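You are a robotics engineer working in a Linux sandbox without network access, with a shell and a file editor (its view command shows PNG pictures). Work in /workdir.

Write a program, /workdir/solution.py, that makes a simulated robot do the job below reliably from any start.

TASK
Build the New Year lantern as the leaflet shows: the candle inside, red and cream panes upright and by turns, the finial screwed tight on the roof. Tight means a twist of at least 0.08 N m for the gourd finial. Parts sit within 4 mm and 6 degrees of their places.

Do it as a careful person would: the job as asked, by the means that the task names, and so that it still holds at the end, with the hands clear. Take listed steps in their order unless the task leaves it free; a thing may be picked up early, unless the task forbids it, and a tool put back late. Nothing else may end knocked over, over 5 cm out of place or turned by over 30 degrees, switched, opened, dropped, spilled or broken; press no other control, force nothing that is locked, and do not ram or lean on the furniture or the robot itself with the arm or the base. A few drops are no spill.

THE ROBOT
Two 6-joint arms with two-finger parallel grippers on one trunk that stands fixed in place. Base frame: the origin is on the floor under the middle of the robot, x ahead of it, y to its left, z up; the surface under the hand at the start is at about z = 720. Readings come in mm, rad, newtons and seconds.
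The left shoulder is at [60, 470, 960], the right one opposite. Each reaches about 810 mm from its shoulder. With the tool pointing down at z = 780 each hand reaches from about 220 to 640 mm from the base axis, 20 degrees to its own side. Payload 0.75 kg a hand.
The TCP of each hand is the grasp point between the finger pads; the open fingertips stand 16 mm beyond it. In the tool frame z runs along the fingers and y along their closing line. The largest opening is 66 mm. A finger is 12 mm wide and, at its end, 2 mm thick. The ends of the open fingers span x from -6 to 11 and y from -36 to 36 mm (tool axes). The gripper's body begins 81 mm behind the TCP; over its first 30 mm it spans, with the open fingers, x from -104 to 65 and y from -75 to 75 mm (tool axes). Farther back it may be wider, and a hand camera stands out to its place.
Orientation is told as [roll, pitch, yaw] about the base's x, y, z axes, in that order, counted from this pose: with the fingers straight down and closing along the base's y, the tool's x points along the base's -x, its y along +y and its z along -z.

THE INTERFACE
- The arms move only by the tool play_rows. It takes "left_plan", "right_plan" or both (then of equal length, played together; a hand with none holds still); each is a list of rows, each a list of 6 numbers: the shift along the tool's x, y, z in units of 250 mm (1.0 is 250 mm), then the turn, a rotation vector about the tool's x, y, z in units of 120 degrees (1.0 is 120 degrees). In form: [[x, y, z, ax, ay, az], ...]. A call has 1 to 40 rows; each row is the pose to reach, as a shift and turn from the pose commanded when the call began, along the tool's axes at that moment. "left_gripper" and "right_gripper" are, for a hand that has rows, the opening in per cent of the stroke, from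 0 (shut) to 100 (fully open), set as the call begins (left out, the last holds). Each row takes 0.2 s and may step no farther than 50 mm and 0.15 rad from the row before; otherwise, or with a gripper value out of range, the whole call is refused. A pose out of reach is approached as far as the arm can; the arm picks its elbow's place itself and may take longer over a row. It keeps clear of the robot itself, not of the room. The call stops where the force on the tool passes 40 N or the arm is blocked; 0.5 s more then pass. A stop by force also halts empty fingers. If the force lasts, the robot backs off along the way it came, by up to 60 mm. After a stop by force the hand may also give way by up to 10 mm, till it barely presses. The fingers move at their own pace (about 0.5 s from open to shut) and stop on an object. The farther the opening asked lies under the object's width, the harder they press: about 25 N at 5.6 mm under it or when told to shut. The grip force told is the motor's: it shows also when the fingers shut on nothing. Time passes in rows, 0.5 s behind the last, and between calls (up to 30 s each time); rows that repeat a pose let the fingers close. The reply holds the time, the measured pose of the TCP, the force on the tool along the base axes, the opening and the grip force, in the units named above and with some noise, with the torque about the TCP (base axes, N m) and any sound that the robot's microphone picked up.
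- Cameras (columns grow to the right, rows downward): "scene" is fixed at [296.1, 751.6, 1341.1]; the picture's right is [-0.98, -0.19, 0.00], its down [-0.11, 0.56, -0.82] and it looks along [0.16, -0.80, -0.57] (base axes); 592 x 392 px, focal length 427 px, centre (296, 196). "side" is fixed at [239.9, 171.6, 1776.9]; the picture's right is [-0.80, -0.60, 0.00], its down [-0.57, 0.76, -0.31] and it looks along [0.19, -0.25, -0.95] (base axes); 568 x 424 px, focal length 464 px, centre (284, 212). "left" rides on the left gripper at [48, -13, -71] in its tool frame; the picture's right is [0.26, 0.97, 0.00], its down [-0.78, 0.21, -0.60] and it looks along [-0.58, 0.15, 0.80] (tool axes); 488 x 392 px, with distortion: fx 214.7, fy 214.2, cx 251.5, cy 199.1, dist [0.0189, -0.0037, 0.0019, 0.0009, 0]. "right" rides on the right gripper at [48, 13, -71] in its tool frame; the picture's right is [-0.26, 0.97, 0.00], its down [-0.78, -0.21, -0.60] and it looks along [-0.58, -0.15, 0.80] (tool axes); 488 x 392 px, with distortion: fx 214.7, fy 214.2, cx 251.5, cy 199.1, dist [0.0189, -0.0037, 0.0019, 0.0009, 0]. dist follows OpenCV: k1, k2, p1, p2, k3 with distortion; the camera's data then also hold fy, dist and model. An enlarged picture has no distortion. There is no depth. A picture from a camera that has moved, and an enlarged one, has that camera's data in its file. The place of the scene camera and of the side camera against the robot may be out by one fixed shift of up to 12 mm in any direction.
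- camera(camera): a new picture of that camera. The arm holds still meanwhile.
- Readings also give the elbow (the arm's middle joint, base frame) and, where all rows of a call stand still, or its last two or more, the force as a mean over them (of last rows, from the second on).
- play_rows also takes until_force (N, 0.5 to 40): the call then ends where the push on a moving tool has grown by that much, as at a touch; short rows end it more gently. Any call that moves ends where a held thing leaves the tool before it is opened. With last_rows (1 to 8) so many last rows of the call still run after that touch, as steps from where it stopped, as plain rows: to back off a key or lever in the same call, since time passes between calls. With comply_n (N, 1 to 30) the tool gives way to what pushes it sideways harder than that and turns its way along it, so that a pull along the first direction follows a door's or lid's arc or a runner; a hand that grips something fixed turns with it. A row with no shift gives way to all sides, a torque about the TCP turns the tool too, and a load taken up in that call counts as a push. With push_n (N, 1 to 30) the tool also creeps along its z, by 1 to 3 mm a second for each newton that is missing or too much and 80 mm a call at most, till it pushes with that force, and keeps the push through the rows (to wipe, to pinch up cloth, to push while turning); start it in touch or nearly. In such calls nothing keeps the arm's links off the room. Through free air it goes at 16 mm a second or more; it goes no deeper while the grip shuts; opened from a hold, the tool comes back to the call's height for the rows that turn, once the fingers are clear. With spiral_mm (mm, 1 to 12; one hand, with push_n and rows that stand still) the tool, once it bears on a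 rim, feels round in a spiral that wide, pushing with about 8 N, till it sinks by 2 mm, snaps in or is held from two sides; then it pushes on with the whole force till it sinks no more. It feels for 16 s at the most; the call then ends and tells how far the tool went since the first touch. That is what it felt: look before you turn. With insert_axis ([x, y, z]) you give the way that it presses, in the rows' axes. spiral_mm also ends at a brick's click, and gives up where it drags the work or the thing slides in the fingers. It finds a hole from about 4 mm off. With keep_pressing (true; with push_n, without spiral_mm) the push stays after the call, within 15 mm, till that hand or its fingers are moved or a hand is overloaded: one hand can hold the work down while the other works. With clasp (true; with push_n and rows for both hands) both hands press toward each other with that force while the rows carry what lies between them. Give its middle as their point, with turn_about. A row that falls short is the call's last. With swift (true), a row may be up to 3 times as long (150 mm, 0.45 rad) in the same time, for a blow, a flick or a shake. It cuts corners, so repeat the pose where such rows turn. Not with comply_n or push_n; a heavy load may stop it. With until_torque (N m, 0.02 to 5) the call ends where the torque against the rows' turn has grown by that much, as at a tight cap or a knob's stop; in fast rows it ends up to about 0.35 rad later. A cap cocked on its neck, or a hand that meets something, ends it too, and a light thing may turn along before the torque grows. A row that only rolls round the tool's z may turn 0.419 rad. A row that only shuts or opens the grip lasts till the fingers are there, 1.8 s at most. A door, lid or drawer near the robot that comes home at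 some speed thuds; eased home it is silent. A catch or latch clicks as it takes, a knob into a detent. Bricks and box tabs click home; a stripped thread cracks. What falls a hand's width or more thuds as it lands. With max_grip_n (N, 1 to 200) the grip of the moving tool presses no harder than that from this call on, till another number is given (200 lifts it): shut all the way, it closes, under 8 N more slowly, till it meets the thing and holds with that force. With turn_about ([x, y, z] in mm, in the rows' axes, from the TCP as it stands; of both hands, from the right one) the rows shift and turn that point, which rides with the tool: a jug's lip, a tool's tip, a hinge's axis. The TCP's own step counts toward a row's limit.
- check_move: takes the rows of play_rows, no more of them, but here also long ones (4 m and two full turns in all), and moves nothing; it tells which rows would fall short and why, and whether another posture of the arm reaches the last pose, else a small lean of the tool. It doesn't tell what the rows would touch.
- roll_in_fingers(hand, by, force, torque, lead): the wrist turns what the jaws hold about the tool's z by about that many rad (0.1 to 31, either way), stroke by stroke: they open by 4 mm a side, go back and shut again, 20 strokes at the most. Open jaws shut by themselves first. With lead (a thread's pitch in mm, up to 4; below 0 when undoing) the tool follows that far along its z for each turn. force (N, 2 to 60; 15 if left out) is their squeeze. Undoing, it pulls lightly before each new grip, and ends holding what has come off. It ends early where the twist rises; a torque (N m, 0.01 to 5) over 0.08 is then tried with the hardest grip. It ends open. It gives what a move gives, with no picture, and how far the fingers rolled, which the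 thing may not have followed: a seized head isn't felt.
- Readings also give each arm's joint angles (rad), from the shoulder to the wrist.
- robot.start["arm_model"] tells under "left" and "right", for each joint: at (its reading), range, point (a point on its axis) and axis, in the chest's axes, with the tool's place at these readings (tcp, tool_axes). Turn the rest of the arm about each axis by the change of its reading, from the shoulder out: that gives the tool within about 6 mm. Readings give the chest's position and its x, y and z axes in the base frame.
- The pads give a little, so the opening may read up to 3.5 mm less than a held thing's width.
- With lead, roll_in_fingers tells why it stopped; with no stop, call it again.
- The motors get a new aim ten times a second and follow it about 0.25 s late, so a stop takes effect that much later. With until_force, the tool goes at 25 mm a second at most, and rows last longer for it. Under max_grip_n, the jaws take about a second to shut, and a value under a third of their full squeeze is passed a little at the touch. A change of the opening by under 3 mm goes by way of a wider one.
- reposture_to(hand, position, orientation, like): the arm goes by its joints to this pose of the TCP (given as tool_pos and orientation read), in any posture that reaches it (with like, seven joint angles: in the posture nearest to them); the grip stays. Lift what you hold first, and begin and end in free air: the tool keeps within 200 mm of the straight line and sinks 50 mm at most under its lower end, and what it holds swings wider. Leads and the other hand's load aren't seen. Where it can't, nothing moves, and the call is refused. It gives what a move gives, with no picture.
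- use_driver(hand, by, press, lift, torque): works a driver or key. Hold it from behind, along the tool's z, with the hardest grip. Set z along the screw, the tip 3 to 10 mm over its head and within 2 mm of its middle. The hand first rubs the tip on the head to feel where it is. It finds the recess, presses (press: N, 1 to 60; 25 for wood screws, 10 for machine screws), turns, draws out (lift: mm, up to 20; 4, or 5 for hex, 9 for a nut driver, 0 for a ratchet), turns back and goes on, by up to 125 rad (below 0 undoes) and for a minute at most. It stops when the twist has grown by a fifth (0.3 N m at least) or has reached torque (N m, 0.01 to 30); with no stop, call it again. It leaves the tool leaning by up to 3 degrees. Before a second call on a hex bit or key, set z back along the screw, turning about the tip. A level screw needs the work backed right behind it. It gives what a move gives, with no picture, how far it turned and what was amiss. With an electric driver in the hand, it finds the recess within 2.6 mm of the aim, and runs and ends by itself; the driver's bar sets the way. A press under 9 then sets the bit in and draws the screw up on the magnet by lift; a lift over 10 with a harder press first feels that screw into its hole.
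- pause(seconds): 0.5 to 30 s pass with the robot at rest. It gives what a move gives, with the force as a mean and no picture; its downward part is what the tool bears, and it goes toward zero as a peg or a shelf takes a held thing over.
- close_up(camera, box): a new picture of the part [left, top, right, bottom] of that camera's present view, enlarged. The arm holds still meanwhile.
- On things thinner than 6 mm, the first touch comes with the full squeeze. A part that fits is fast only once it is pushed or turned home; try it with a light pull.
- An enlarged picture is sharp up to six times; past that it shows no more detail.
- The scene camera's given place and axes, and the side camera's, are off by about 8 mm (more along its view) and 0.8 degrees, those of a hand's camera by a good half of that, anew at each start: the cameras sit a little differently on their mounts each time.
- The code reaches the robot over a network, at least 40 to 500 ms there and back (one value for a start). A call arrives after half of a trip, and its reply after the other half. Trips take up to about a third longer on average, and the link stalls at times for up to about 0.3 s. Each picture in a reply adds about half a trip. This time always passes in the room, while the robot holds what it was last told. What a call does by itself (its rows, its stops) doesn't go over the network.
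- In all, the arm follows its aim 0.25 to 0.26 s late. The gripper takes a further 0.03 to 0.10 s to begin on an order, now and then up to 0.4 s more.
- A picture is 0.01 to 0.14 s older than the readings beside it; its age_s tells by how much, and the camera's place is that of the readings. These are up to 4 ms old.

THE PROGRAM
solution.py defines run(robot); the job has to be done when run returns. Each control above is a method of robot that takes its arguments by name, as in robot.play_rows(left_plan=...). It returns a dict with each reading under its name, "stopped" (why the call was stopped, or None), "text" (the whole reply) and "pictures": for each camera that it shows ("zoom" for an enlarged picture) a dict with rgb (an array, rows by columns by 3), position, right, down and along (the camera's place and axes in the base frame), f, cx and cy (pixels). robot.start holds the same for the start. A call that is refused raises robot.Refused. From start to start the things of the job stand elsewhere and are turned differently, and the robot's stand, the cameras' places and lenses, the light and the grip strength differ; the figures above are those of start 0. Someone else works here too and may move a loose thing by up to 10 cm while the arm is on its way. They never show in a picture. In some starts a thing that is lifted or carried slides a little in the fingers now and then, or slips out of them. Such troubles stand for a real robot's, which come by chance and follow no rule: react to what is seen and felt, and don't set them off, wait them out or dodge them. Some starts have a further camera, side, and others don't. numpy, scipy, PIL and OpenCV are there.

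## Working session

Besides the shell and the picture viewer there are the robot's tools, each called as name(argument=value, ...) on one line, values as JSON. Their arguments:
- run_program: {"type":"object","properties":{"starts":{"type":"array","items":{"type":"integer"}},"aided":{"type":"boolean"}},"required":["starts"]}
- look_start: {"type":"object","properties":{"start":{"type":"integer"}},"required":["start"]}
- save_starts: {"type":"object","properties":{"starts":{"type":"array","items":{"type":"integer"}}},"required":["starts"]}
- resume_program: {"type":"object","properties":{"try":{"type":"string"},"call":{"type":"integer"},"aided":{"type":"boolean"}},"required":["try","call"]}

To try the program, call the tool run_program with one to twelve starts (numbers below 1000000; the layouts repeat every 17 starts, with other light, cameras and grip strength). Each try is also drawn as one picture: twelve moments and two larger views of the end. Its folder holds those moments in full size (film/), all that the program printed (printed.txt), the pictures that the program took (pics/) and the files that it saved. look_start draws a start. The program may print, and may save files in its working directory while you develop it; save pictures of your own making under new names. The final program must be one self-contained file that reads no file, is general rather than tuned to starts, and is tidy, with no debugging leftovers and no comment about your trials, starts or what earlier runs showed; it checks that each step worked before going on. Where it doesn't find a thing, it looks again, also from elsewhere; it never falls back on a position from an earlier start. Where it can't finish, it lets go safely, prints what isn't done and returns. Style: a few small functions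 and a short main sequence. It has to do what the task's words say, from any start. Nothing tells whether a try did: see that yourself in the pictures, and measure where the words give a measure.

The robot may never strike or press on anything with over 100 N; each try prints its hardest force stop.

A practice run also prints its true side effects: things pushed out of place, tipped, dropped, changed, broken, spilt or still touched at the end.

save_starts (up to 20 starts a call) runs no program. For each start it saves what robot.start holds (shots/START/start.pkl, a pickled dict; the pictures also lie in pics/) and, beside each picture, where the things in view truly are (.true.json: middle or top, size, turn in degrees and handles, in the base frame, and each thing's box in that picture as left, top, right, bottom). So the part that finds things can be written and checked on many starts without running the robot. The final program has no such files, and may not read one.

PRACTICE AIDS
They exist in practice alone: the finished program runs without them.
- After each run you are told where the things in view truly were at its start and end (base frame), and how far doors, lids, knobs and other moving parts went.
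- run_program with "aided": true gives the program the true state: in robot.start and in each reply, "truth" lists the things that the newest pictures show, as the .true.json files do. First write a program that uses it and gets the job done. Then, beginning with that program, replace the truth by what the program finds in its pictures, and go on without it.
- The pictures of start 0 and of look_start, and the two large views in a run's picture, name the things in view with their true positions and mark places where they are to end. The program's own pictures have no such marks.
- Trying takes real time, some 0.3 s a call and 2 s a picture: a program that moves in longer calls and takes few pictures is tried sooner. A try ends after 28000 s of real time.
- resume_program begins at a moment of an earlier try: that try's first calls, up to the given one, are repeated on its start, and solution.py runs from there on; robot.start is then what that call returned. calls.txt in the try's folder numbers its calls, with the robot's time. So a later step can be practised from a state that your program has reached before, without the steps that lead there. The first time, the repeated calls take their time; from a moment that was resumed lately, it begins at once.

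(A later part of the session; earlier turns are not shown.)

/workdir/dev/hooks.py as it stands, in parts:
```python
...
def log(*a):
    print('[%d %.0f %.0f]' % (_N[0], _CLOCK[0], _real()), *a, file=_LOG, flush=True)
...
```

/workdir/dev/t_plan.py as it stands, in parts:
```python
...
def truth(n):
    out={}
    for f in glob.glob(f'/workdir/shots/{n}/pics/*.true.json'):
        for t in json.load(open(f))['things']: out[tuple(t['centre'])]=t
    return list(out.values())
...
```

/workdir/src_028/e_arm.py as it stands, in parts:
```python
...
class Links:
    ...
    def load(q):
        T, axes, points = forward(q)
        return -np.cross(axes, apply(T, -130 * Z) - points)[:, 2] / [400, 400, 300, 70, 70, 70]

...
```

```bash
cd /workdir && for r in 17 19 22; do echo == $r; python3 dev/fintrack.py 028_start$r | cut -c1-190 | head -60; done
```

```text
== 17
514 b [290, -78, 739, -31] t0 | c [0, 1] y0 t0 r [0, 0] y0 t0 | posts 000000 panes [0, 0, 0, 3, 0] ::  steer r finial16 True before [-0.6 -0.3 -0.3] [ 0. -0. -0.1] after [-0.5 -
523 b [290, -78, 739, -31] t0 | c [0, 1] y0 t0 r [0, 0] y0 t0 | posts 000000 panes [0, 0, 0, 0, 3, 0] ::  steer r roof15 True before [-0.3 -0.6 0.3] [-0. 0.1 -0. ] after [-0.1 -0.6
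525 b [290, -78, 739, -31] t0 | c [1, 1] y0 t0 r [2, 0] y0 t0 | posts 000000 panes [0, 0, 0, 0, 3, 0] ::  grip bear 8 moved [0.3 0.1 0.5] [0. 0.1 0. ] force [-0.4, 0.0, 9.0] w 23.5
527 b [290, -78, 739, -31] t0 | c [0, 0] y0 t0 r [1, -1] y0 t0 | posts 111011 panes [0, 0, 0, 0, 4, 0] ::  grip bear 0 moved [ 0.7 -0.2 -0.3] [0.1 0.3 0.2] force [-3.4, -5.1, -4.9] 
528 b [290, -78, 739, -31] t0 | c [1, 0] y0 t0 r [1, 0] y0 t0 | posts 000000 panes [0, 0, 0, 0, 4, 0] ::  grip r 36 width 35.5 force 0.0 moved [-0.5 -0.5 -0.3] [ 0.1 -0.2 -0.1]
530 b [290, -78, 739, -31] t0 | c [1, 0] y0 t0 r [1, 0] y0 t0 | posts 000000 panes [0, 0, 0, 4, 0] :: FINIAL on roof [-0.22 -0.02 75.48] lean 1.0 hand [-0.65 0.08 98.17] roof [ 
535 b [290, -78, 739, -31] t0 | c [1, 0] y0 t0 r [1, -1] y0 t0 | posts 110000 panes [0, 0, 0, 4, 0] ::  roll 5.39 q6 -2.686 -> 2.684 lag 16.0 w 13.7 grip 33.2
536 b [290, -78, 739, -31] t0 | c [1, -1] y0 t0 r [1, -1] y0 t0 | posts 111111 panes [0, 0, 0, 4, 0] ::  grip bear 0 moved [-0.4 -0. 0. ] [ 0.1 -0.1 -0.1] force [-3.3, -4.3, -0.5]
537 b [290, -78, 739, -31] t0 | c [1, 0] y0 t0 r [1, 0] y0 t0 | posts 000000 panes [0, 0, 0, 4, 0] ::  grip r 36 width 35.5 force 0.1 moved [ 0.2 0.6 -0.1] [-0.2 0.1 -0. ]
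539  :: FINIAL on roof [-0.11 -0.15 75. ] lean 0.5 hand [ -0.31 -0.73 115.07] roof 
543 b [290, -78, 739, -31] t0 | c [1, 0] y0 t0 r [1, -1] y0 t0 | posts 000000 panes [0, 0, 0, 4, 0] ::  roll 5.39 q6 -2.695 -> 2.688 lag 12.6 w 13.7 grip 33.1
545 b [290, -78, 739, -31] t0 | c [1, 0] y0 t0 r [1, 0] y0 t0 | posts 000000 panes [0, 0, 0, 4, 0] ::  grip r 36 width 35.5 force 0.0 moved [-0.3 0.5 -0.1] [-0.2 -0. -0. ]
547  :: FINIAL on roof [-0.11 -0.19 74.22] lean 0.3 hand [ -0.56 -0.98 114.24] roof
554 b [290, -78, 739, -31] t0 | c [1, 0] y0 t0 r [1, -1] y0 t0 | posts 000000 panes [0, 0, 0, 4, 0] ::  grip bear 0 moved [-0.2 0.1 0.1] [0.1 0. 0.1] force [0.4, 2.8, 0.3] w 13.7
555 b [290, -78, 739, -31] t0 | c [1, 0] y0 t0 r [1, 0] y0 t0 | posts 000000 panes [0, 0, 0, 4, 0] ::  grip r 36 width 35.8 force 0.1 moved [-0.2 0.4 -0.2] [-0.2 -0.1 -0. ]
557  :: FINIAL on roof [-0.04 -0.17 73.33] lean 0.2 hand [ -1.09 -0.49 114.55] roof
566  :: FINIAL on roof [ 0. -0.1 72.45] lean 0.2 hand [ -0.33 0.17 113.15] roof [ 0
571 b [290, -78, 739, -31] t0 | c [1, 0] y0 t0 r [1, -1] y0 t0 | posts 000000 panes [0, 0, 0, 4, 0] ::  grip bear 0 moved [-0.3 -0. -0. ] [ 0.1 -0. 0. ] force [0.0, 1.4, -0.7] w 
572 b [290, -78, 739, -31] t0 | c [1, 0] y0 t0 r [1, 0] y0 t0 | posts 000000 panes [0, 0, 0, 4, 0] ::  grip r 36 width 35.8 force 0.0 moved [-0.1 0.4 -0.1] [-0.2 -0.1 -0.1]
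574  :: FINIAL on roof [ 0.06 -0.02 71.63] lean 0.1 hand [ -0.96 -0.22 112.79] roof
579 b [290, -78, 739, -31] t0 | c [1, 0] y0 t0 r [1, -1] y0 t0 | posts 000000 panes [0, 0, 0, 4, 0] ::  roll 5.40 q6 -2.698 -> 2.685 lag 14.3 w 13.9 grip 33.2
581 b [290, -78, 739, -31] t0 | c [1, 0] y0 t0 r [1, 0] y0 t0 | posts 000000 panes [0, 0, 0, 4, 0] ::  grip r 36 width 35.8 force 0.0 moved [-0.3 0.5 0. ] [-0.2 -0.1 -0. ]
583  :: FINIAL on roof [ 0.09 0.07 70.89] lean 0.7 hand [ -0.32 -0.17 111.59] roof 
603 b [290, -78, 739, -31] t0 | c [0, -1] y0 t0 r [0, -1] y0 t0 | posts 000000 panes [0, 0, 0, 4, 0] ::  roll 1.60 q6 -2.585 -> -0.996 lag 10.9 w 13.7 grip 33.6
604 b [290, -78, 739, -31] t0 | c [0, -1] y0 t0 r [0, -1] y0 t0 | posts 100000 panes [0, 0, 0, 4, 0] ::  roll 1.60 q6 -0.996 -> 0.607 lag 7.5 w 13.7 grip 32.8
606 b [290, -78, 739, -31] t0 | c [0, 0] y0 t0 r [0, -1] y0 t0 | posts 000000 panes [0, 0, 0, 4, 0] ::  roll 1.60 q6 0.607 -> 2.042 lag 2.3 w 13.7 grip 32.5
607 b [290, -78, 739, -31] t0 | c [0, -1] y0 t0 r [0, -1] y0 t0 | posts 000000 panes [0, 0, 0, 4, 0] ::  grip bear 25 moved [-0.2 -0.2 0. ] [-0. -0.1 0. ] force [-0.2, -0.4, 25.4]
608 b [290, -78, 739, -31] t0 | c [0, -1] y0 t0 r [0, -1] y0 t0 | posts 000001 panes [0, 0, 0, 4, 0] ::  roll 0.03 q6 2.042 -> 2.054 lag 17.6 w 13.7 grip 33.2
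616 b [290, -78, 739, -31] t0 | c [0, -1] y-1 t0 r [-1, -2] y0 t0 | posts 110001 panes [0, 0, 0, 4, 0] ::  roll 0.03 q6 2.094 -> 2.117 lag 15.1 w 13.7 grip 32.9
620 b [290, -78, 739, -31] t0 | c [0, -1] y0 t0 r [-1, -2] y0 t0 | posts 100001 panes [0, 0, 0, 4, 0] ::  roll 0.03 q6 2.117 -> 2.146 lag 15.5 w 13.7 grip 32.6
624 b [290, -78, 739, -31] t0 | c [0, -1] y0 t0 r [-1, -2] y0 t0 | posts 110001 panes [0, 0, 0, 4, 0] ::  roll 0.03 q6 2.146 -> 2.174 lag 18.3 w 13.9 grip 33.1
628 b [290, -78, 739, -31] t0 | c [0, -2] y-1 t0 r [-1, -2] y-1 t0 | posts 111001 panes [0, 0, 0, 4, 0] ::  roll 0.03 q6 2.174 -> 2.208 lag 14.0 w 13.9 grip 32.9
632 b [290, -78, 739, -31] t0 | c [0, -2] y-1 t0 r [-1, -2] y-1 t0 | posts 110011 panes [0, 0, 0, 4, 0] ::  roll 0.03 q6 2.208 -> 2.240 lag 12.3 w 13.9 grip 32.8
636 b [290, -78, 739, -31] t0 | c [0, -2] y-1 t0 r [-1, -2] y-1 t0 | posts 111011 panes [0, 0, 0, 4, 0] ::  roll 0.03 q6 2.240 -> 2.264 lag 17.6 w 13.9 grip 33.0
640 b [290, -78, 739, -31] t0 | c [0, -2] y-1 t0 r [-1, -3] y-1 t0 | posts 111001 panes [0, 0, 0, 4, 0] ::  grip bear 0 moved [-0.3 0.1 0.1] [ 0.1 -0. -0.1] force [-1.8, -5.7, 0.6] w
641 b [290, -78, 739, -31] t0 | c [0, -1] y0 t0 r [0, -1] y0 t0 | posts 000000 panes [0, 0, 0, 4, 0] ::  grip r 36 width 36.0 force 0.0 moved [-0. 0.4 -0.2] [-0.1 -0.1 -0. ]
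643  :: FINIAL on roof [ 0.01 0.07 69.9 ] lean 0.8 hand [ -1.58 -0.16 108.89] roof 
== 19
491 b [291, -76, 739, 16] t0 | c [0, 0] y-1 t0 r [0, -1] y-1 t0 | posts 000000 panes [0, -2, -2, 0, 0, 0] ::  steer r finial16 True before [ 0.5 -0.8 0.5] [ 0.3 0.1 -0.1] after [ 0.7 -
505 b [291, -76, 739, 16] t0 | c [0, -1] y-1 t0 r [-1, -1] y-1 t0 | posts 000000 panes [0, -2, -2, 0, 0, 0] ::  grip bear 8 moved [ 0.3 -0.1 0. ] [-0. 0.1 -0. ] force [-5.2, -10.7, 6.1] 
506 b [291, -76, 739, 16] t0 | c [0, -1] y-1 t0 r [-1, -2] y-1 t0 | posts 100011 panes [0, -2, -2, 0, 0, 0] ::  roll 0.70 q6 0.059 -> 0.751 lag 7.5 w 24.0 grip 28.1
507 b [291, -76, 739, 16] t0 | c [0, -1] y-1 t0 r [-1, -2] y-1 t0 | posts 000000 panes [0, -2, -2, 0, 0, 0] ::  grip bear 0 moved [ 0.1 0.1 -0. ] [0. 0. 0.1] force [0.5, 1.1, -3.1] w 24.
508 b [291, -76, 739, 16] t0 | c [0, -1] y-1 t0 r [-1, -1] y-1 t0 | posts 000000 panes [0, -2, -2, 0, 0, 0] ::  grip r 36 width 36.0 force 0.1 moved [ 0. -0. -0.2] [-0. 0. -0.]
510  :: FINIAL on roof [-0.19 0.08 75.67] lean 0.3 hand [-1.17 0.8 96.03] roof [-0.
514 b [291, -76, 739, 16] t0 | c [0, -1] y-1 t0 r [0, -2] y-1 t0 | posts 000000 panes [0, -2, -2, 0, 0, 0] ::  grip r 0 width 13.8 force 28.3 moved [ 0.1 -0.1 -0.3] [ 0. -0. -0.]
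518 b [291, -76, 739, 16] t0 | c [0, -1] y-1 t0 r [0, -1] y-1 t0 | posts 000000 panes [0, -2, -2, 0, 0, 0] ::  grip r 36 width 35.8 force 0.0 moved [ 0. -0. -0.2] [ 0. 0. -0.]
520  :: FINIAL on roof [ 0.04 0.2 75. ] lean 0.2 hand [ 0.21 0.06 116.38] roof [-0.
524 b [291, -76, 739, 16] t0 | c [0, -1] y-1 t0 r [0, -2] y-1 t0 | posts 000000 panes [0, -2, -2, 0, 0, 0] ::  grip bear 10 moved [0. 0.1 0.1] [-0.1 -0. 0. ] force [-1.9, -2.3, 11.9] w 
529  :: FINIAL on roof [ 0.07 0.03 74.05] lean 0.2 hand [ 0.16 -0.19 116.56] roof [
532 b [291, -76, 739, 16] t0 | c [0, -1] y0 t0 r [0, -2] y0 t0 | posts 010000 panes [0, -2, -2, 0, 0, 0] ::  grip r 0 width 13.8 force 28.1 moved [-0. -0.1 -0.2] [-0. -0. -0.]
533 b [291, -76, 739, 16] t0 | c [0, -1] y-1 t0 r [0, -2] y0 t0 | posts 010000 panes [0, -2, -2, 0, 0, 0] ::  grip bear 10 moved [-0.2 -0.1 0.2] [0.1 0. 0. ] force [-0.8, -2.0, 11.1] w
534 b [291, -76, 739, 16] t0 | c [0, -2] y-1 t0 r [0, -2] y-1 t0 | posts 010000 panes [0, -2, -2, 0, 0, 0] ::  roll 5.39 q6 -2.690 -> 2.688 lag 12.5 w 13.8 grip 28.2
536 b [291, -76, 739, 16] t0 | c [0, -1] y-1 t0 r [0, -2] y-1 t0 | posts 000000 panes [0, -2, -2, 0, 0, 0] ::  grip r 36 width 35.8 force 0.1 moved [-0.1 -0.1 -0.1] [-0. 0. -0.1]
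538  :: FINIAL on roof [ 0.09 -0.03 73.19] lean 0.2 hand [ -0.25 -0.21 115.61] roof
541 b [291, -76, 739, 16] t0 | c [-1, -1] y-1 t0 r [-1, -1] y-1 t0 | posts 000000 panes [0, -2, -2, 0, 0, 0] ::  grip r 0 width 13.9 force 27.5 moved [ 0.1 -0.1 -0.1] [ 0. -0. -0.]
542 b [291, -76, 739, 16] t0 | c [-1, -1] y0 t0 r [-1, -1] y0 t0 | posts 000000 panes [0, -2, -2, 0, 0, 0] ::  grip bear 10 moved [-0. 0.2 0.1] [ 0. 0. -0.1] force [2.1, 3.5, 15.3] w 13
543 b [291, -76, 739, 16] t0 | c [-1, -1] y-1 t0 r [-1, -2] y-1 t0 | posts 000000 panes [0, -2, -2, 0, 0, 0] ::  roll 5.39 q6 -2.687 -> 2.691 lag 10.4 w 13.9 grip 28.0
544 b [291, -76, 739, 16] t0 | c [-1, -1] y0 t0 r [-1, -2] y0 t0 | posts 000000 panes [0, -2, -2, 0, 0, 0] ::  grip bear 0 moved [-0.4 -0. -0. ] [-0. 0. 0.] force [0.1, 1.6, 0.3] w 13.9
547  :: FINIAL on roof [ 0.1 -0.02 72.41] lean 0.2 hand [ -0.8 -0.44 113.64] roof [
550 b [291, -76, 739, 16] t0 | c [-1, -1] y-1 t0 r [-1, -1] y-1 t0 | posts 100000 panes [0, -2, -2, 0, 0, 0] ::  grip r 0 width 13.9 force 28.1 moved [ 0. 0.1 -0.3] [-0.1 -0. -0. ]
551 b [291, -76, 739, 16] t0 | c [-1, -1] y0 t0 r [-1, -1] y0 t0 | posts 000000 panes [0, -2, -2, 0, 0, 0] ::  grip bear 10 moved [-0. 0.2 0.2] [0. 0. 0.] force [-1.2, -1.5, 11.9] w 13.
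552 b [291, -76, 739, 16] t0 | c [-1, -1] y-1 t0 r [-1, -1] y-1 t0 | posts 000000 panes [0, -2, -2, 0, 0, 0] ::  roll 5.39 q6 -2.692 -> 2.685 lag 14.9 w 13.9 grip 28.0
553 b [291, -76, 739, 16] t0 | c [-1, -1] y0 t0 r [-1, -1] y0 t0 | posts 000000 panes [0, -2, -2, 0, 0, 0] ::  grip bear 0 moved [-0.1 0.1 -0. ] [ 0. -0. 0.1] force [-0.2, -1.8, -0.9] w
554 b [291, -76, 739, 16] t0 | c [-1, 0] y0 t0 r [-1, -1] y0 t0 | posts 000000 panes [0, -2, -2, 0, 0, 0] ::  grip r 36 width 35.9 force 0.1 moved [ 0. 0.1 -0.2] [-0. 0. -0.]
556  :: FINIAL on roof [ 0.11 0.07 71.47] lean 0.2 hand [ -0.8 -0.35 112.79] roof [
559 b [291, -76, 739, 16] t0 | c [0, -1] y-1 t0 r [0, -2] y-1 t0 | posts 000001 panes [0, -3, -2, 0, 0, 0] ::  grip r 0 width 13.9 force 28.1 moved [ 0.4 0.2 -0.7] [-0. 0.1 -0.1]
560 b [291, -76, 739, 16] t0 | c [-1, -1] y-1 t0 r [0, -1] y-1 t0 | posts 000001 panes [0, -3, -2, 0, 0, 0] ::  grip bear 10 moved [0.3 0.1 0.3] [-0.1 -0.1 -0. ] force [0.2, -0.7, 12.9] 
561 b [291, -76, 739, 16] t0 | c [-1, -1] y-1 t0 r [-1, -2] y-1 t0 | posts 000001 panes [0, -3, -2, 0, 0, 0] ::  roll 5.40 q6 -2.697 -> 2.688 lag 11.7 w 13.9 grip 27.9
562 b [291, -76, 739, 16] t0 | c [-1, -2] y-1 t0 r [-1, -2] y-1 t0 | posts 000001 panes [0, -3, -2, 0, 0, 0] ::  grip bear 0 moved [-0.5 -0.1 0. ] [ 0. -0.1 0.3] force [0.0, -0.2, -0.5] w
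563 b [291, -76, 739, 16] t0 | c [-1, -1] y0 t0 r [0, -1] y0 t0 | posts 000000 panes [0, -3, -2, 0, 0, 0] ::  grip r 36 width 35.9 force 0.0 moved [ 0.1 -0. -0.3] [-0.1 0. -0.3]
565  :: FINIAL on roof [ 0.15 0.12 70.69] lean 0.2 hand [ -1.22 -0.19 112.13] roof 
585 b [291, -76, 739, 16] t0 | c [-1, -1] y0 t0 r [-1, -2] y0 t0 | posts 000001 panes [0, -3, -2, 0, 0, 0] ::  grip bear 20.0 moved [-0.7 0.6 3.3] [-0.3 -0.4 0. ] force [4.3, 5.9, 22.3]
586 b [291, -76, 739, 16] t0 | c [-1, -2] y-1 t0 r [-1, -2] y-1 t0 | posts 100011 panes [0, -3, -2, 0, 0, 0] ::  roll 1.60 q6 -2.574 -> -0.984 lag 9.7 w 13.9 grip 28.1
587 b [291, -76, 739, 16] t0 | c [-2, -2] y-1 t0 r [-2, -3] y-1 t0 | posts 110111 panes [0, -3, -2, 0, 0, 0] ::  roll 1.60 q6 -0.984 -> 0.616 lag 9.8 w 13.9 grip 28.0
589 b [291, -76, 739, 16] t0 | c [-1, -2] y-1 t0 r [-1, -3] y-1 t0 | posts 100011 panes [0, -3, -2, 0, 0, 0] ::  roll 1.60 q6 0.616 -> 2.158 lag 2.0 w 13.9 grip 28.2
590 b [291, -76, 739, 16] t0 | c [-2, -2] y-1 t0 r [-1, -3] y-1 t0 | posts 100011 panes [0, -3, -2, 0, 0, 0] ::  grip bear 25 moved [-0.4 0.3 0.1] [-0. 0. 0.] force [3.0, 6.5, 31.0] w 13.
595 b [291, -76, 739, 16] t0 | c [-2, -2] y-2 t0 r [-1, -3] y-2 t0 | posts 110011 panes [0, -3, -2, 0, 0, 0] ::  roll 0.03 q6 2.169 -> 2.200 lag 17.9 w 14.0 grip 27.8
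599 b [291, -76, 739, 16] t0 | c [-2, -3] y-2 t0 r [-2, -3] y-2 t0 | posts 110012 panes [0, -4, -2, 0, 0, 0] ::  roll 0.03 q6 2.200 -> 2.231 lag 16.8 w 14.0 grip 28.2
603 b [291, -76, 739, 15] t0 | c [-2, -3] y-1 t0 r [-2, -3] y-1 t0 | posts 210012 panes [0, -4, -2, 0, 0, 0] ::  roll 0.03 q6 2.231 -> 2.261 lag 17.3 w 14.1 grip 27.7
607 b [291, -76, 739, 15] t0 | c [-2, -3] y-2 t0 r [-2, -3] y-2 t0 | posts 210122 panes [0, -4, -2, 0, 0, 0] ::  roll 0.03 q6 2.261 -> 2.292 lag 16.3 w 14.1 grip 27.8
615 b [291, -76, 739, 15] t0 | c [-2, -4] y-2 t0 r [-2, -4] y-2 t0 | posts 320123 panes [0, -4, -2, 0, 1, 1] ::  roll 0.03 q6 2.327 -> 2.353 lag 14.8 w 14.3 grip 28.3
619 b [291, -76, 739, 15] t0 | c [-2, -3] y-2 t0 r [-2, -4] y-2 t0 | posts 320123 panes [0, -4, -2, 0, 1, 0] ::  roll 0.03 q6 2.353 -> 2.381 lag 17.0 w 14.3 grip 28.5
623 b [291, -76, 739, 15] t0 | c [-2, -4] y-3 t0 r [-2, -4] y-3 t0 | posts 320123 panes [0, -4, -2, 0, 1, 1] ::  roll 0.03 q6 2.381 -> 2.411 lag 17.0 w 14.4 grip 28.0
627 b [291, -76, 739, 15] t0 | c [-2, -4] y-3 t0 r [-2, -4] y-3 t0 | posts 320134 panes [0, -4, -2, 0, 1, 1] ::  roll 0.03 q6 2.411 -> 2.444 lag 14.3 w 14.4 grip 28.1
631 b [291, -76, 739, 15] t0 | c [-2, -4] y-3 t0 r [-2, -5] y-3 t0 | posts 320023 panes [0, -4, -2, 0, 1, 1] ::  grip bear 0 moved [-0.2 0. -0.3] [-0.1 -0. -0.1] force [0.0, 0.4, 0.7] w 1
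632 b [291, -76, 739, 15] t0 | c [-1, 0] y1 t0 r [-1, 0] y1 t0 | posts 000000 panes [0, -4, -2, 0, 0, 0] ::  grip r 36 width 36.3 force 0.0 moved [-0. -0. -0.1] [ 0. 0. -0.]
634  :: FINIAL on roof [ 0.19 0.08 70.02] lean 0.4 hand [ -4.94 -0.36 108.31] roof 
== 22
513 b [292, -76, 739, 89] t0 | c [-1, 0] y0 t0 r [-1, 0] y0 t0 | posts 000000 panes [0, 0, -2, 0, 0, 0] ::  steer r finial16 True before [-0. 0.4 0.4] [ 0.1 -0.1 -0.1] after [ 0.1 0.
524 b [292, -76, 739, 89] t0 | c [0, 0] y0 t0 r [0, 0] y-1 t0 | posts 000000 panes [0, 0, -2, 0, 0, 0] ::  grip bear 8 moved [ 0.1 -0.1 1. ] [ 0. -0. 0.] force [0.4, 1.1, 9.5] w 23.
525 b [292, -76, 739, 89] t0 | c [0, 0] y-1 t0 r [-1, 0] y-1 t0 | posts 000000 panes [0, 0, -2, 0, 0, 0] ::  roll 0.70 q6 -0.019 -> 0.677 lag 4.6 w 22.4 grip 30.1
526 b [292, -76, 739, 89] t0 | c [-1, -1] y-1 t0 r [-1, -1] y-1 t0 | posts 110001 panes [0, 0, -2, 0, 0, 0] ::  grip bear 0 moved [ 0.6 -0.3 -0.3] [0.1 0.1 0.1] force [-6.2, -8.2, -6.6] 
527 b [292, -76, 739, 89] t0 | c [-1, -1] y0 t0 r [-1, -1] y0 t0 | posts 000000 panes [0, 0, -2, 0, 0, 0] ::  grip r 36 width 36.2 force 0.0 moved [-0.2 0.3 -0.3] [-0. 0. -0.]
529  :: FINIAL on roof [-0.13 0.18 75.66] lean 0.3 hand [ 0.45 0.92 95.4 ] roof [ 0
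533 b [292, -76, 739, 89] t0 | c [-1, 0] y0 t0 r [-1, -1] y0 t0 | posts 000000 panes [0, 0, -2, 0, 0, 0] ::  grip r 0 width 13.8 force 30.3 moved [-0.1 0.1 -0.1] [ 0. 0. -0.]
534 b [292, -76, 739, 89] t0 | c [0, 0] y0 t0 r [-1, -1] y0 t0 | posts 000000 panes [0, 0, -2, 0, 0, 0] ::  grip bear 10 moved [0.3 0.2 0.1] [0. 0.1 0. ] force [-0.4, 1.2, 14.2] w 13
535 b [292, -76, 739, 89] t0 | c [-1, -1] y0 t0 r [-1, -1] y-1 t0 | posts 000000 panes [0, 0, -2, 0, 0, 0] ::  roll 5.39 q6 -2.689 -> 2.688 lag 12.0 w 13.8 grip 29.8
536 b [292, -76, 739, 89] t0 | c [-1, -1] y0 t0 r [-1, -1] y0 t0 | posts 000000 panes [0, 0, -2, 0, 0, 0] ::  grip bear 0 moved [ 0.1 0.2 -0.1] [-0.1 -0. 0.2] force [-3.3, -3.7, 0.0] w
537 b [292, -76, 739, 89] t0 | c [-1, 0] y0 t0 r [-1, -1] y0 t0 | posts 000000 panes [0, 0, -2, 0, 0, 0] ::  grip r 36 width 35.8 force 0.2 moved [-0.2 -0.2 -0.2] [-0. -0.1 -0.1]
539  :: FINIAL on roof [-0.08 0.01 74.84] lean 0.8 hand [ 0.64 -0.05 116.5 ] roof [
542 b [292, -76, 739, 89] t0 | c [-1, -1] y0 t0 r [-1, -1] y0 t0 | posts 000000 panes [0, 0, -2, 0, 0, 0] ::  grip r 0 width 13.8 force 29.4 moved [-0.9 0.5 -0.4] [-0.1 -0.2 0.1]
543 b [292, -76, 739, 89] t0 | c [-1, 0] y0 t0 r [-1, -1] y0 t0 | posts 000000 panes [0, 0, -2, 0, 0, 0] ::  grip bear 10 moved [0.1 0.1 0.2] [-0. -0.1 -0. ] force [-5.2, -9.8, 9.0] w
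545 b [292, -76, 739, 89] t0 | c [-1, -1] y0 t0 r [-2, -1] y0 t0 | posts 000000 panes [0, 0, -2, 0, 0, 0] ::  grip bear 0 moved [-0.2 -0.3 -0.1] [ 0. -0.1 0.1] force [-6.2, -11.7, -1.4
546 b [292, -76, 739, 89] t0 | c [-1, 0] y0 t0 r [-1, -1] y0 t0 | posts 000000 panes [0, 0, -2, 0, 0, 0] ::  grip r 36 width 35.8 force 0.1 moved [ 0.4 0.2 -0.2] [0. 0.2 0. ]
548  :: FINIAL on roof [-0.07 -0.06 74.16] lean 1.1 hand [ 0.2 -0.12 114.98] roof [
550 b [292, -76, 739, 89] t0 | c [-1, 0] y0 t0 r [-1, 0] y0 t0 | posts 000000 panes [0, 0, -2, 0, 0, 0] ::  grip r 0 width 13.8 force 29.9 moved [-0.1 -0.1 -0.3] [ 0. -0.1 -0.6]
552 b [292, -76, 739, 89] t0 | c [-1, -1] y-1 t0 r [-2, 0] y0 t0 | posts 000000 panes [0, 0, -2, 0, 0, 0] ::  roll 5.39 q6 -2.694 -> 2.690 lag 9.6 w 13.8 grip 30.3
553 b [292, -76, 739, 89] t0 | c [-1, -1] y0 t0 r [-2, 0] y0 t0 | posts 000000 panes [0, 0, -2, 0, 0, 0] ::  grip bear 0 moved [-0.1 -0.1 0. ] [ 0.1 -0.1 0.2] force [0.6, -0.9, -0.4] 
554 b [292, -76, 739, 89] t0 | c [-1, 0] y0 t0 r [-1, 0] y0 t0 | posts 000000 panes [0, 0, -2, 0, 0, 0] ::  grip r 36 width 35.8 force 0.0 moved [ 0.9 0.1 -0. ] [-0.1 0.2 0. ]
556  :: FINIAL on roof [-0.09 -0.03 73.23] lean 1.3 hand [ 0.19 -0.04 114.17] roof 
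560 b [292, -76, 739, 89] t0 | c [-1, 0] y-1 t0 r [-2, 0] y-1 t0 | posts 000000 panes [0, 0, -2, 0, 0, 0] ::  roll 5.40 q6 -2.699 -> 2.687 lag 13.6 w 13.8 grip 30.1
561 b [292, -76, 739, 89] t0 | c [-1, -1] y0 t0 r [-2, -1] y0 t0 | posts 000000 panes [0, 0, -2, 0, 0, 0] ::  grip bear 0 moved [-0.5 -0.2 -0.2] [ 0.1 -0.2 0.1] force [-6.7, -11.0, -1.
562 b [292, -76, 739, 89] t0 | c [-1, 0] y0 t0 r [-1, -1] y0 t0 | posts 000000 panes [0, 0, -2, 0, 0, 0] ::  grip r 36 width 35.8 force 0.1 moved [ 0.3 0.2 -0.6] [-0.1 0.1 -0.1]
564  :: FINIAL on roof [-0.09 0.02 72.42] lean 1.3 hand [ 0.11 0.14 113.97] roof [-
566 b [292, -76, 739, 89] t0 | c [-1, 0] y-1 t0 r [-2, 0] y0 t0 | posts 001010 panes [0, 0, -2, 0, 0, 0] ::  grip r 0 width 13.8 force 30.1 moved [0.1 0.5 0.2] [ 0. 0. -0.4]
567 b [292, -76, 739, 89] t0 | c [-1, 0] y-1 t0 r [-1, 0] y0 t0 | posts 001010 panes [0, 0, -2, 0, 0, 0] ::  grip bear 10 moved [ 0.3 0.1 -0.2] [-0. -0. 0.1] force [-0.4, 0.1, 13.3] w
568 b [292, -76, 739, 89] t0 | c [-1, -1] y-1 t0 r [-1, 0] y0 t0 | posts 001010 panes [0, 0, -2, 0, 0, 0] ::  roll 5.40 q6 -2.698 -> 2.687 lag 11.3 w 13.8 grip 30.4
570 b [292, -76, 739, 89] t0 | c [0, 0] y0 t0 r [-1, 0] y0 t0 | posts 000000 panes [0, 0, -2, 0, 0, 0] ::  grip r 36 width 35.8 force 0.0 moved [-0. -0. -0.3] [-0. 0. -0.1]
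572  :: FINIAL on roof [-0.08 0.04 71.57] lean 1.4 hand [ 0.23 0.55 113.1 ] roof [ 
574 b [292, -76, 739, 89] t0 | c [0, 0] y0 t0 r [-1, 1] y-1 t0 | posts 010000 panes [0, 0, -3, 0, 0, 0] ::  grip r 0 width 13.8 force 29.8 moved [-0. 0.1 -0.1] [ 0.1 -0.1 -0.7]
575 b [292, -76, 739, 89] t0 | c [0, 1] y0 t0 r [-1, 1] y-1 t0 | posts 010100 panes [0, 0, -3, 0, 0, 0] ::  grip bear 10 moved [ 0.4 -0. 0.3] [0. 0.1 0. ] force [0.1, 2.6, 16.1] w 13
576 b [292, -76, 739, 89] t0 | c [0, 0] y-1 t0 r [-1, 1] y-1 t0 | posts 010000 panes [0, 0, -3, 0, 0, 0] ::  roll 5.40 q6 -2.704 -> 2.690 lag 9.8 w 13.8 grip 29.7
577 b [292, -76, 739, 89] t0 | c [-1, 0] y-1 t0 r [-1, 0] y-1 t0 | posts 010010 panes [0, 0, -3, 0, 0, 0] ::  grip bear 0 moved [-0.7 -0.5 -0.1] [ 0.1 -0.2 0.2] force [-0.8, -3.1, -0.8
578 b [292, -76, 739, 89] t0 | c [0, 0] y0 t0 r [-1, 0] y0 t0 | posts 000000 panes [0, 0, -3, 0, 0, 0] ::  grip r 36 width 35.8 force 0.0 moved [ 0.2 0.1 -0.3] [-0. 0.1 -0.1]
580  :: FINIAL on roof [-0.1 0.05 70.79] lean 1.4 hand [ -0.56 0.49 112.98] roof [-
600 b [292, -76, 739, 89] t0 | c [-1, 1] y0 t0 r [-1, 1] y0 t0 | posts 010000 panes [0, 0, -3, 0, 0, 0] ::  grip r 0 width 13.8 force 29.8 moved [ 0.2 0.1 -0.1] [ 0.1 -0. 0. ]
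601 b [292, -76, 739, 89] t0 | c [0, 0] y0 t0 r [-1, 1] y0 t0 | posts 000000 panes [0, 0, -3, 0, 0, 0] ::  grip bear 20.0 moved [0.4 0.4 0.1] [-0.1 0. -0. ] force [0.7, 2.1, 21.6] w
602 b [292, -76, 739, 89] t0 | c [-1, -1] y-1 t0 r [-1, 0] y-1 t0 | posts 111111 panes [0, 0, -3, 0, 0, 0] ::  roll 1.60 q6 -2.580 -> -0.985 lag 5.3 w 13.8 grip 29.2
603 b [292, -76, 739, 89] t0 | c [-1, -1] y-1 t0 r [-2, 0] y-1 t0 | posts 111111 panes [0, 0, -3, 0, 0, 0] ::  roll 1.60 q6 -0.985 -> 0.611 lag 9.0 w 13.8 grip 29.8
605 b [292, -76, 739, 89] t0 | c [-1, -1] y-2 t0 r [-2, 0] y-2 t0 | posts 101121 panes [0, 0, -3, 0, 0, 0] ::  roll 1.60 q6 0.611 -> 2.119 lag 1.9 w 14.1 grip 30.1
606 b [292, -76, 739, 89] t0 | c [-1, 0] y-2 t0 r [-2, 0] y-1 t0 | posts 001111 panes [0, 0, -3, 0, 0, 0] ::  grip bear 25 moved [-0.1 0.3 0.2] [-0. 0. -0.2] force [2.3, 5.4, 27.8] w 1
607 b [292, -76, 739, 89] t0 | c [-1, -1] y-2 t0 r [-2, 0] y-2 t0 | posts 101121 panes [0, 0, -3, 0, 0, 0] ::  roll 0.03 q6 2.115 -> 2.138 lag 11.8 w 14.1 grip 30.1
611 b [292, -76, 739, 89] t0 | c [-1, -1] y-2 t0 r [-2, 0] y-2 t0 | posts 101121 panes [0, 0, -4, 0, 0, 0] ::  roll 0.03 q6 2.138 -> 2.163 lag 16.5 w 14.1 grip 30.4
615 b [292, -76, 739, 89] t0 | c [-2, -1] y-3 t0 r [-2, -1] y-2 t0 | posts 101222 panes [0, 0, -4, 0, 0, 0] ::  roll 0.03 q6 2.163 -> 2.196 lag 12.9 w 14.1 grip 29.9
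619 b [292, -76, 739, 89] t0 | c [-2, -1] y-3 t0 r [-2, -1] y-3 t0 | posts 101222 panes [0, 0, -4, 0, 0, 0] ::  roll 0.03 q6 2.196 -> 2.225 lag 14.1 w 14.1 grip 29.9
627 b [292, -76, 739, 89] t0 | c [-2, -2] y-4 t0 r [-3, -2] y-4 t0 | posts 102332 panes [0, 0, -4, 1, 1, 0] ::  roll 0.03 q6 2.256 -> 2.283 lag 16.5 w 14.1 grip 30.0
631 b [292, -76, 739, 89] t0 | c [-2, -2] y-4 t0 r [-3, -2] y-4 t0 | posts 102333 panes [0, 0, -4, 1, 1, 0] ::  roll 0.03 q6 2.283 -> 2.318 lag 11.4 w 14.1 grip 29.9
635 b [292, -76, 739, 89] t0 | c [-2, -2] y-5 t0 r [-3, -2] y-4 t0 | posts 112343 panes [0, 0, -4, 1, 1, 0] ::  roll 0.03 q6 2.318 -> 2.343 lag 15.9 w 14.1 grip 30.0
639 b [292, -76, 739, 89] t0 | c [-2, -2] y-5 t0 r [-3, -2] y-5 t0 | posts 112343 panes [0, 0, -4, 1, 1, 0] ::  roll 0.03 q6 2.343 -> 2.377 lag 12.3 w 14.1 grip 29.6
643 b [292, -76, 739, 89] t0 | c [-2, -2] y-5 t0 r [-3, -2] y-5 t0 | posts 112333 panes [0, 0, -4, 1, 1, 0] ::  grip bear 0 moved [ 0.1 0.1 -0.1] [-0. 0. -0.] force [2.8, 4.4, 1.9] w 14.
644 b [292, -76, 739, 89] t0 | c [0, 0] y-1 t0 r [0, 0] y-1 t0 | posts 000000 panes [0, 0, -4, 0, 0, 0] ::  grip r 36 width 36.2 force 0.1 moved [-0.1 -0. -0.1] [-0. 0. -0.]
646  :: FINIAL on roof [-0.03 0.07 70.13] lean 1.5 hand [ -1.69 1.91 108.13] roof [
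```

```bash
cd /workdir && cat dev/panetrack.py; python3 dev/panetrack.py 028_start17 028_start19 028_start22 028_start24 028_start29 028_start33 028_start27 2>&1 | cut -c1-200 | head -120
```

```text
"""when did fitted panes change their lean?"""
import pickle,sys,numpy as np,re,collections
H=collections.Counter()
for run in sys.argv[1:]:
    f=open(f'runs/{run}/truth.pkl','rb'); last={}; yaw0=None
    L=open(f'runs/{run}/log.txt').read().split('\n')
    marks=[(int(l[1:].split()[0]),l.split('] ',1)[1].strip()[:10]) for l in L if l.startswith('[') and re.match(r'\s*(STEP|FIT |pressed|travel|grip|move|inspect|left|steered|lifted|roll|release)',l.split('] ',1)[1])]
    fits=[(int(l[1:].split()[0]),l.split('] ',1)[1][:16].replace('STEP ','').replace('FIT ','')) for l in L if l.startswith('[') and re.match(r'(STEP|FIT )',l.split('] ',1)[1])]
    out=[]; first={}; now={}
    while True:
        try: n,c,t=pickle.load(f)
        except EOFError: break
        b=[x for x in t if 'base' in x['name']]
        if not b: continue
        step=([m for q,m in fits if q<n] or [''])[-1]
        for p in t:
            d=np.array(p['centre'])-b[0]['centre']
            if 'pane' in p['name'] and abs(d[2]-63)<1.5 and np.hypot(*d[:2])<70:
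                a=np.degrees(np.arctan2(d[1],d[0]))-b[0]['yaw']
                if yaw0 is None: yaw0=a
                k=int(round((a-yaw0)/60))%6; v=int(p['tilt']*np.sign(np.hypot(*d[:2])-60.6)); first.setdefault(k,step); now[k]=v
                H[v,round(np.hypot(*d[:2])-60.6)]+=1
                if k in last and abs(v-last[k])>=2 and step!=first[k]: out.append('%d:%d %d>%d %s/%s'%(n,k,last[k],v,step[:10],([m for q,m in marks if q>=n] or [''])[0]))
                if k not in last or abs(v-last[k])>=2 or step==first[k]: last[k]=v
    print(run,'end',[now.get(k) for k in range(6)],' | '.join(out[:16]))
for v in sorted({k[0] for k in H}): print(v,{r:c for (w,r),c in sorted(H.items()) if w==v})
028_start17 end [0, 0, 0, 0, 4, 0] 308:0 1>-1 red pane8/move r 5 b | 527:4 2>4 put_finial/grip bear 
028_start19 end [0, -4, -2, 0, 0, 0] 597:1 -2>-4 put_finial/roll 0.03  | 615:4 -1>1 put_finial/roll 0.03 
028_start22 end [0, 0, 0, -4, 0, 0] 608:3 -2>-4 put_finial/roll 0.03  | 627:5 -1>1 put_finial/roll 0.03 
028_start24 end [4, 0, 0, 0, 0, 0] 588:0 2>4 put_finial/roll 5.39 
028_start29 end [0, 0, 0, -4, 0, 0] 567:3 -2>-4 put_finial/roll 1.60 
028_start33 end [0, 0, 0, 0, 4, 0] 
028_start27 end [0, 0, 0, 0, 0, 4] 559:5 0>3 crown14/move l 5 b
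-4 {-4: 145, -3: 6}
-3 {-4: 1, -3: 146, -2: 5}
-2 {-3: 34, -2: 736}
-1 {-2: 25, -1: 66, 0: 28}
0 {-1: 2221, 0: 5607, 1: 1638}
1 {0: 61, 1: 179, 2: 5}
2 {1: 15, 2: 148, 3: 162}
3 {2: 27, 3: 313, 4: 38}
4 {3: 33, 4: 383, 5: 63}
```

```bash
cd /workdir && cat > dev/panefit.py <<'E'
"""true lean of each pane against what inspect measured"""
import pickle,sys,numpy as np,re
for run in sys.argv[1:]:
    f=open(f'runs/{run}/truth.pkl','rb'); TT={}
    while True:
        try: n,c,t=pickle.load(f); TT[n]=t
        except EOFError: break
    L=open(f'runs/{run}/log.txt').read().split('\n')
    cur=None; rows=[]
    for l in L:
        if not l.startswith('['): continue
        n=int(l[1:].split()[0]); m=l.split('] ',1)[1].strip()
        if m.startswith('FIT ') : rows=[]
        if 'pane' in m and m.startswith('inspect'):
            v=[float(x) for x in re.findall(r'-?\d+\.\d*',m)]; rows.append((n,v[0],v[1],v[4]))
        if m.startswith('FITTED') and 'pane' in m:
            p=np.array([float(x) for x in re.findall(r'-?\d+\.\d*',m)][:3]); out=[]
            for k,x,y,s in rows:
                t=TT[max(q for q in TT if q<=k)]; b=[q for q in t if 'base' in q['name']]; q=min(t,key=lambda q:np.linalg.norm(q['centre']-p))
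                r=np.hypot(*(np.array(q['centre'])-b[0]['centre'])[:2])-60.6 if b else np.nan
                out.append('%d: x%.1f y%.1f s%.1f/T%d(%.1f)'%(k,x,y,s,q['tilt']*np.sign(r) if b else q['tilt'],r))
            print(run[-7:],m.split()[1],' '.join(m.split()[2:4]),' | '.join(out))
E
python3 dev/panefit.py 028_start17 028_start19 028_start22 028_start24 028_start29 028_start33
```

```text
start17 True red pane9 273: x-0.7 y0.3 s3.3/T3(3.4) | 277: x-0.8 y0.3 s3.4/T3(3.4) | 281: x-0.7 y-0.1 s1.4/T1(1.4) | 285: x-0.7 y0.3 s3.3/T3(3.4) | 291: x-0.7 y0.2 s1.3/T1(1.4)
start17 True red pane8 314: x-0.5 y-0.4 s0.0/T1(0.3) | 318: x-0.6 y-0.4 s0.2/T1(0.3)
start17 True red pane10 341: x0.3 y-0.7 s2.3/T2(2.7) | 345: x0.4 y-0.3 s2.3/T2(2.7) | 349: x-0.2 y-0.7 s2.9/T3(2.7) | 353: x0.5 y0.2 s-1.7/T-1(-1.8) | 359: x-0.1 y-0.7 s2.5/T2(2.7)
start17 True cream pane12 385: x-0.5 y-1.0 s1.4/T-1(-0.6) | 389: x-0.6 y-0.7 s3.0/T-3(-2.8) | 393: x-0.6 y-0.8 s0.4/T0(0.3) | 397: x-0.5 y-0.8 s0.5/T0(0.3)
start17 True cream pane11 421: x-0.0 y-0.4 s3.9/T4(3.4) | 425: x0.1 y-0.1 s-0.4/T0(-0.6) | 429: x0.1 y-0.4 s-0.4/T0(-0.6)
start17 True cream pane13 451: x0.2 y0.2 s-2.4/T-3(-2.4) | 455: x-0.2 y-0.0 s1.2/T1(1.2) | 459: x-0.3 y0.1 s1.3/T1(1.2)
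start19 True red pane9 268: x0.2 y-0.2 s0.3/T0(0.2) | 272: x0.1 y-0.2 s0.3/T0(0.2)
start19 True red pane8 294: x-0.6 y-0.2 s3.5/T-3(-2.9) | 298: x-0.5 y-0.5 s2.9/T-3(-2.9) | 302: x-0.5 y-0.5 s2.5/T-2(-1.9) | 306: x0.1 y-0.2 s-2.0/T2(2.2) | 312: x-0.4 y-0.4 s2.0/T-2(-1.9)
start19 True red pane10 336: x-0.7 y0.8 s-0.5/T-1(-1.4) | 340: x0.0 y0.9 s-0.9/T-1(-1.4)
start19 True cream pane13 363: x-0.3 y-0.6 s1.9/T-2(-2.1) | 367: x-0.6 y-0.6 s-1.7/T2(2.0) | 371: x-0.4 y-0.6 s1.9/T-2(-2.1) | 375: x-0.4 y-0.6 s-1.9/T2(2.0) | 381: x0.4 y-0.4 s1.7/T-2(-2.1)
start19 True cream pane11 405: x-0.2 y-0.1 s-3.5/T-4(-3.6) | 409: x-0.0 y-0.3 s0.2/T0(0.5) | 413: x0.5 y0.1 s-0.1/T0(0.5)
start19 True cream pane12 437: x0.3 y0.2 s-0.5/T1(0.9) | 441: x0.2 y0.2 s-0.5/T1(0.9)
start22 True red pane9 283: x-1.2 y0.1 s0.2/T0(0.5) | 287: x-1.1 y0.1 s0.2/T0(0.5)
start22 True red pane8 310: x-0.7 y0.2 s3.9/T-4(-3.6) | 314: x-0.7 y0.2 s3.8/T-4(-3.6) | 318: x-0.7 y0.2 s0.1/T0(0.4) | 322: x-0.7 y0.1 s0.2/T0(0.4)
start22 True red pane10 345: x-0.2 y0.3 s0.5/T0(1.2) | 349: x-0.3 y0.2 s0.7/T0(1.2)
start22 True cream pane13 371: x-0.3 y-0.3 s-2.6/T3(2.0) | 375: x-0.5 y-0.2 s2.5/T-2(-2.4) | 379: x-0.4 y-0.3 s-1.6/T2(2.0) | 383: x-0.6 y-0.2 s2.7/T-2(-2.4) | 389: x-0.6 y-0.2 s1.5/T-1(-1.5)
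start22 True cream pane11 412: x-0.2 y0.1 s-0.4/T-1(-0.6) | 416: x0.3 y0.3 s-0.7/T-1(-0.6)
start22 True cream pane12 440: x-0.2 y0.5 s-2.2/T2(2.7) | 444: x-0.1 y0.6 s-2.2/T2(2.7) | 448: x-0.3 y0.4 s2.0/T-2(-1.8) | 452: x-0.1 y0.6 s-2.8/T3(2.7) | 458: x-0.3 y0.4 s2.0/T-2(-1.8)
start24 True red pane9 284: x-0.7 y-0.5 s2.2/T-2(-2.3) | 288: x-0.2 y0.0 s-1.8/T2(2.2) | 292: x-0.5 y-0.5 s2.2/T-2(-2.3) | 296: x-0.5 y-0.5 s2.3/T-2(-2.3) | 302: x-0.2 y-0.0 s-1.9/T2(2.2)
start24 True red pane8 331: x-0.1 y-0.1 s0.3/T0(-0.6) | 335: x-0.2 y0.5 s0.4/T0(-0.6)
start24 True red pane10 359: x0.2 y0.6 s-1.9/T-2(-1.9) | 363: x-0.5 y0.5 s2.4/T2(1.7) | 367: x-0.2 y0.7 s-3.5/T-4(-4.2) | 371: x-0.2 y0.5 s0.5/T0(0.8) | 375: x-0.3 y0.6 s0.6/T0(0.8)
start24 True cream pane13 397: x-0.2 y0.3 s0.6/T0(-0.2) | 401: x-0.2 y0.4 s0.5/T0(-0.2)
start24 True cream pane11 424: x-0.2 y-0.0 s-3.4/T-4(-3.6) | 428: x-0.2 y-0.4 s0.3/T0(0.4) | 432: x0.6 y0.6 s-0.1/T0(0.4)
start24 True cream pane12 456: x-0.1 y-0.5 s0.5/T0(-0.9) | 460: x0.3 y-0.1 s0.3/T0(-0.9)
start29 True red pane9 275: x-0.3 y-0.6 s1.1/T1(1.5) | 279: x-0.4 y-0.4 s1.2/T1(1.5)
start29 True red pane8 301: x-0.4 y-0.1 s-0.6/T1(0.9) | 305: x-0.4 y-0.2 s-0.5/T1(0.9)
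start29 True red pane10 327: x-0.7 y0.1 s0.3/T0(0.5) | 331: x-0.7 y-0.1 s0.3/T0(0.5)
start29 True cream pane12 355: x-0.0 y0.0 s0.2/T0(0.3) | 359: x0.1 y0.1 s0.1/T0(0.3)
start29 True cream pane11 381: x-0.1 y0.3 s-0.2/T-1(-0.5) | 385: x-0.3 y0.4 s-0.1/T-1(-0.5)
start29 True cream pane13 410: x-0.4 y0.3 s2.2/T-2(-1.7) | 414: x-0.4 y0.2 s2.3/T-2(-2.6) | 418: x-0.5 y0.3 s3.1/T-3(-2.6) | 422: x-0.3 y0.2 s-1.6/T2(2.5) | 428: x-0.4 y0.4 s2.2/T-2(-1.7)
start33 True red pane9 266: x-0.2 y-0.1 s0.2/T0(-0.7) | 270: x-0.0 y-0.0 s0.1/T0(-0.7)
start33 True red pane8 294: x-0.2 y-0.6 s3.6/T4(4.5) | 298: x-0.9 y-0.5 s3.9/T4(3.0) | 302: x-0.5 y-0.4 s-1.4/T-2(-1.9) | 306: x-0.7 y-0.5 s2.6/T2(1.6) | 312: x-0.8 y-0.4 s3.1/T3(2.3)
start33 True red pane10 337: x0.4 y0.2 s-0.1/T0(0.3) | 341: x0.3 y0.4 s-0.1/T0(0.3)
start33 False cream pane13 367: x-0.1 y-0.1 s-2.3/T2(1.5) | 371: x-0.1 y-0.1 s-1.8/T2(1.5) | 375: x-0.1 y-0.1 s-1.8/T2(1.5) | 379: x-0.6 y0.1 s1.7/T2(1.5) | 385: x0.7 y-0.1 s-3.2/T-3(-2.6)
start33 True cream pane13 410: x0.1 y-0.2 s0.3/T0(0.5) | 414: x0.2 y0.0 s0.3/T0(0.5)
start33 True cream pane11 437: x-0.6 y0.0 s3.0/T-3(-2.6) | 441: x-0.6 y0.1 s0.0/T0(0.2) | 445: x-0.5 y0.1 s0.1/T0(0.2)
start33 True cream pane12 471: x-0.1 y-0.6 s0.8/T1(0.5) | 475: x0.1 y0.0 s0.6/T1(0.5)
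```

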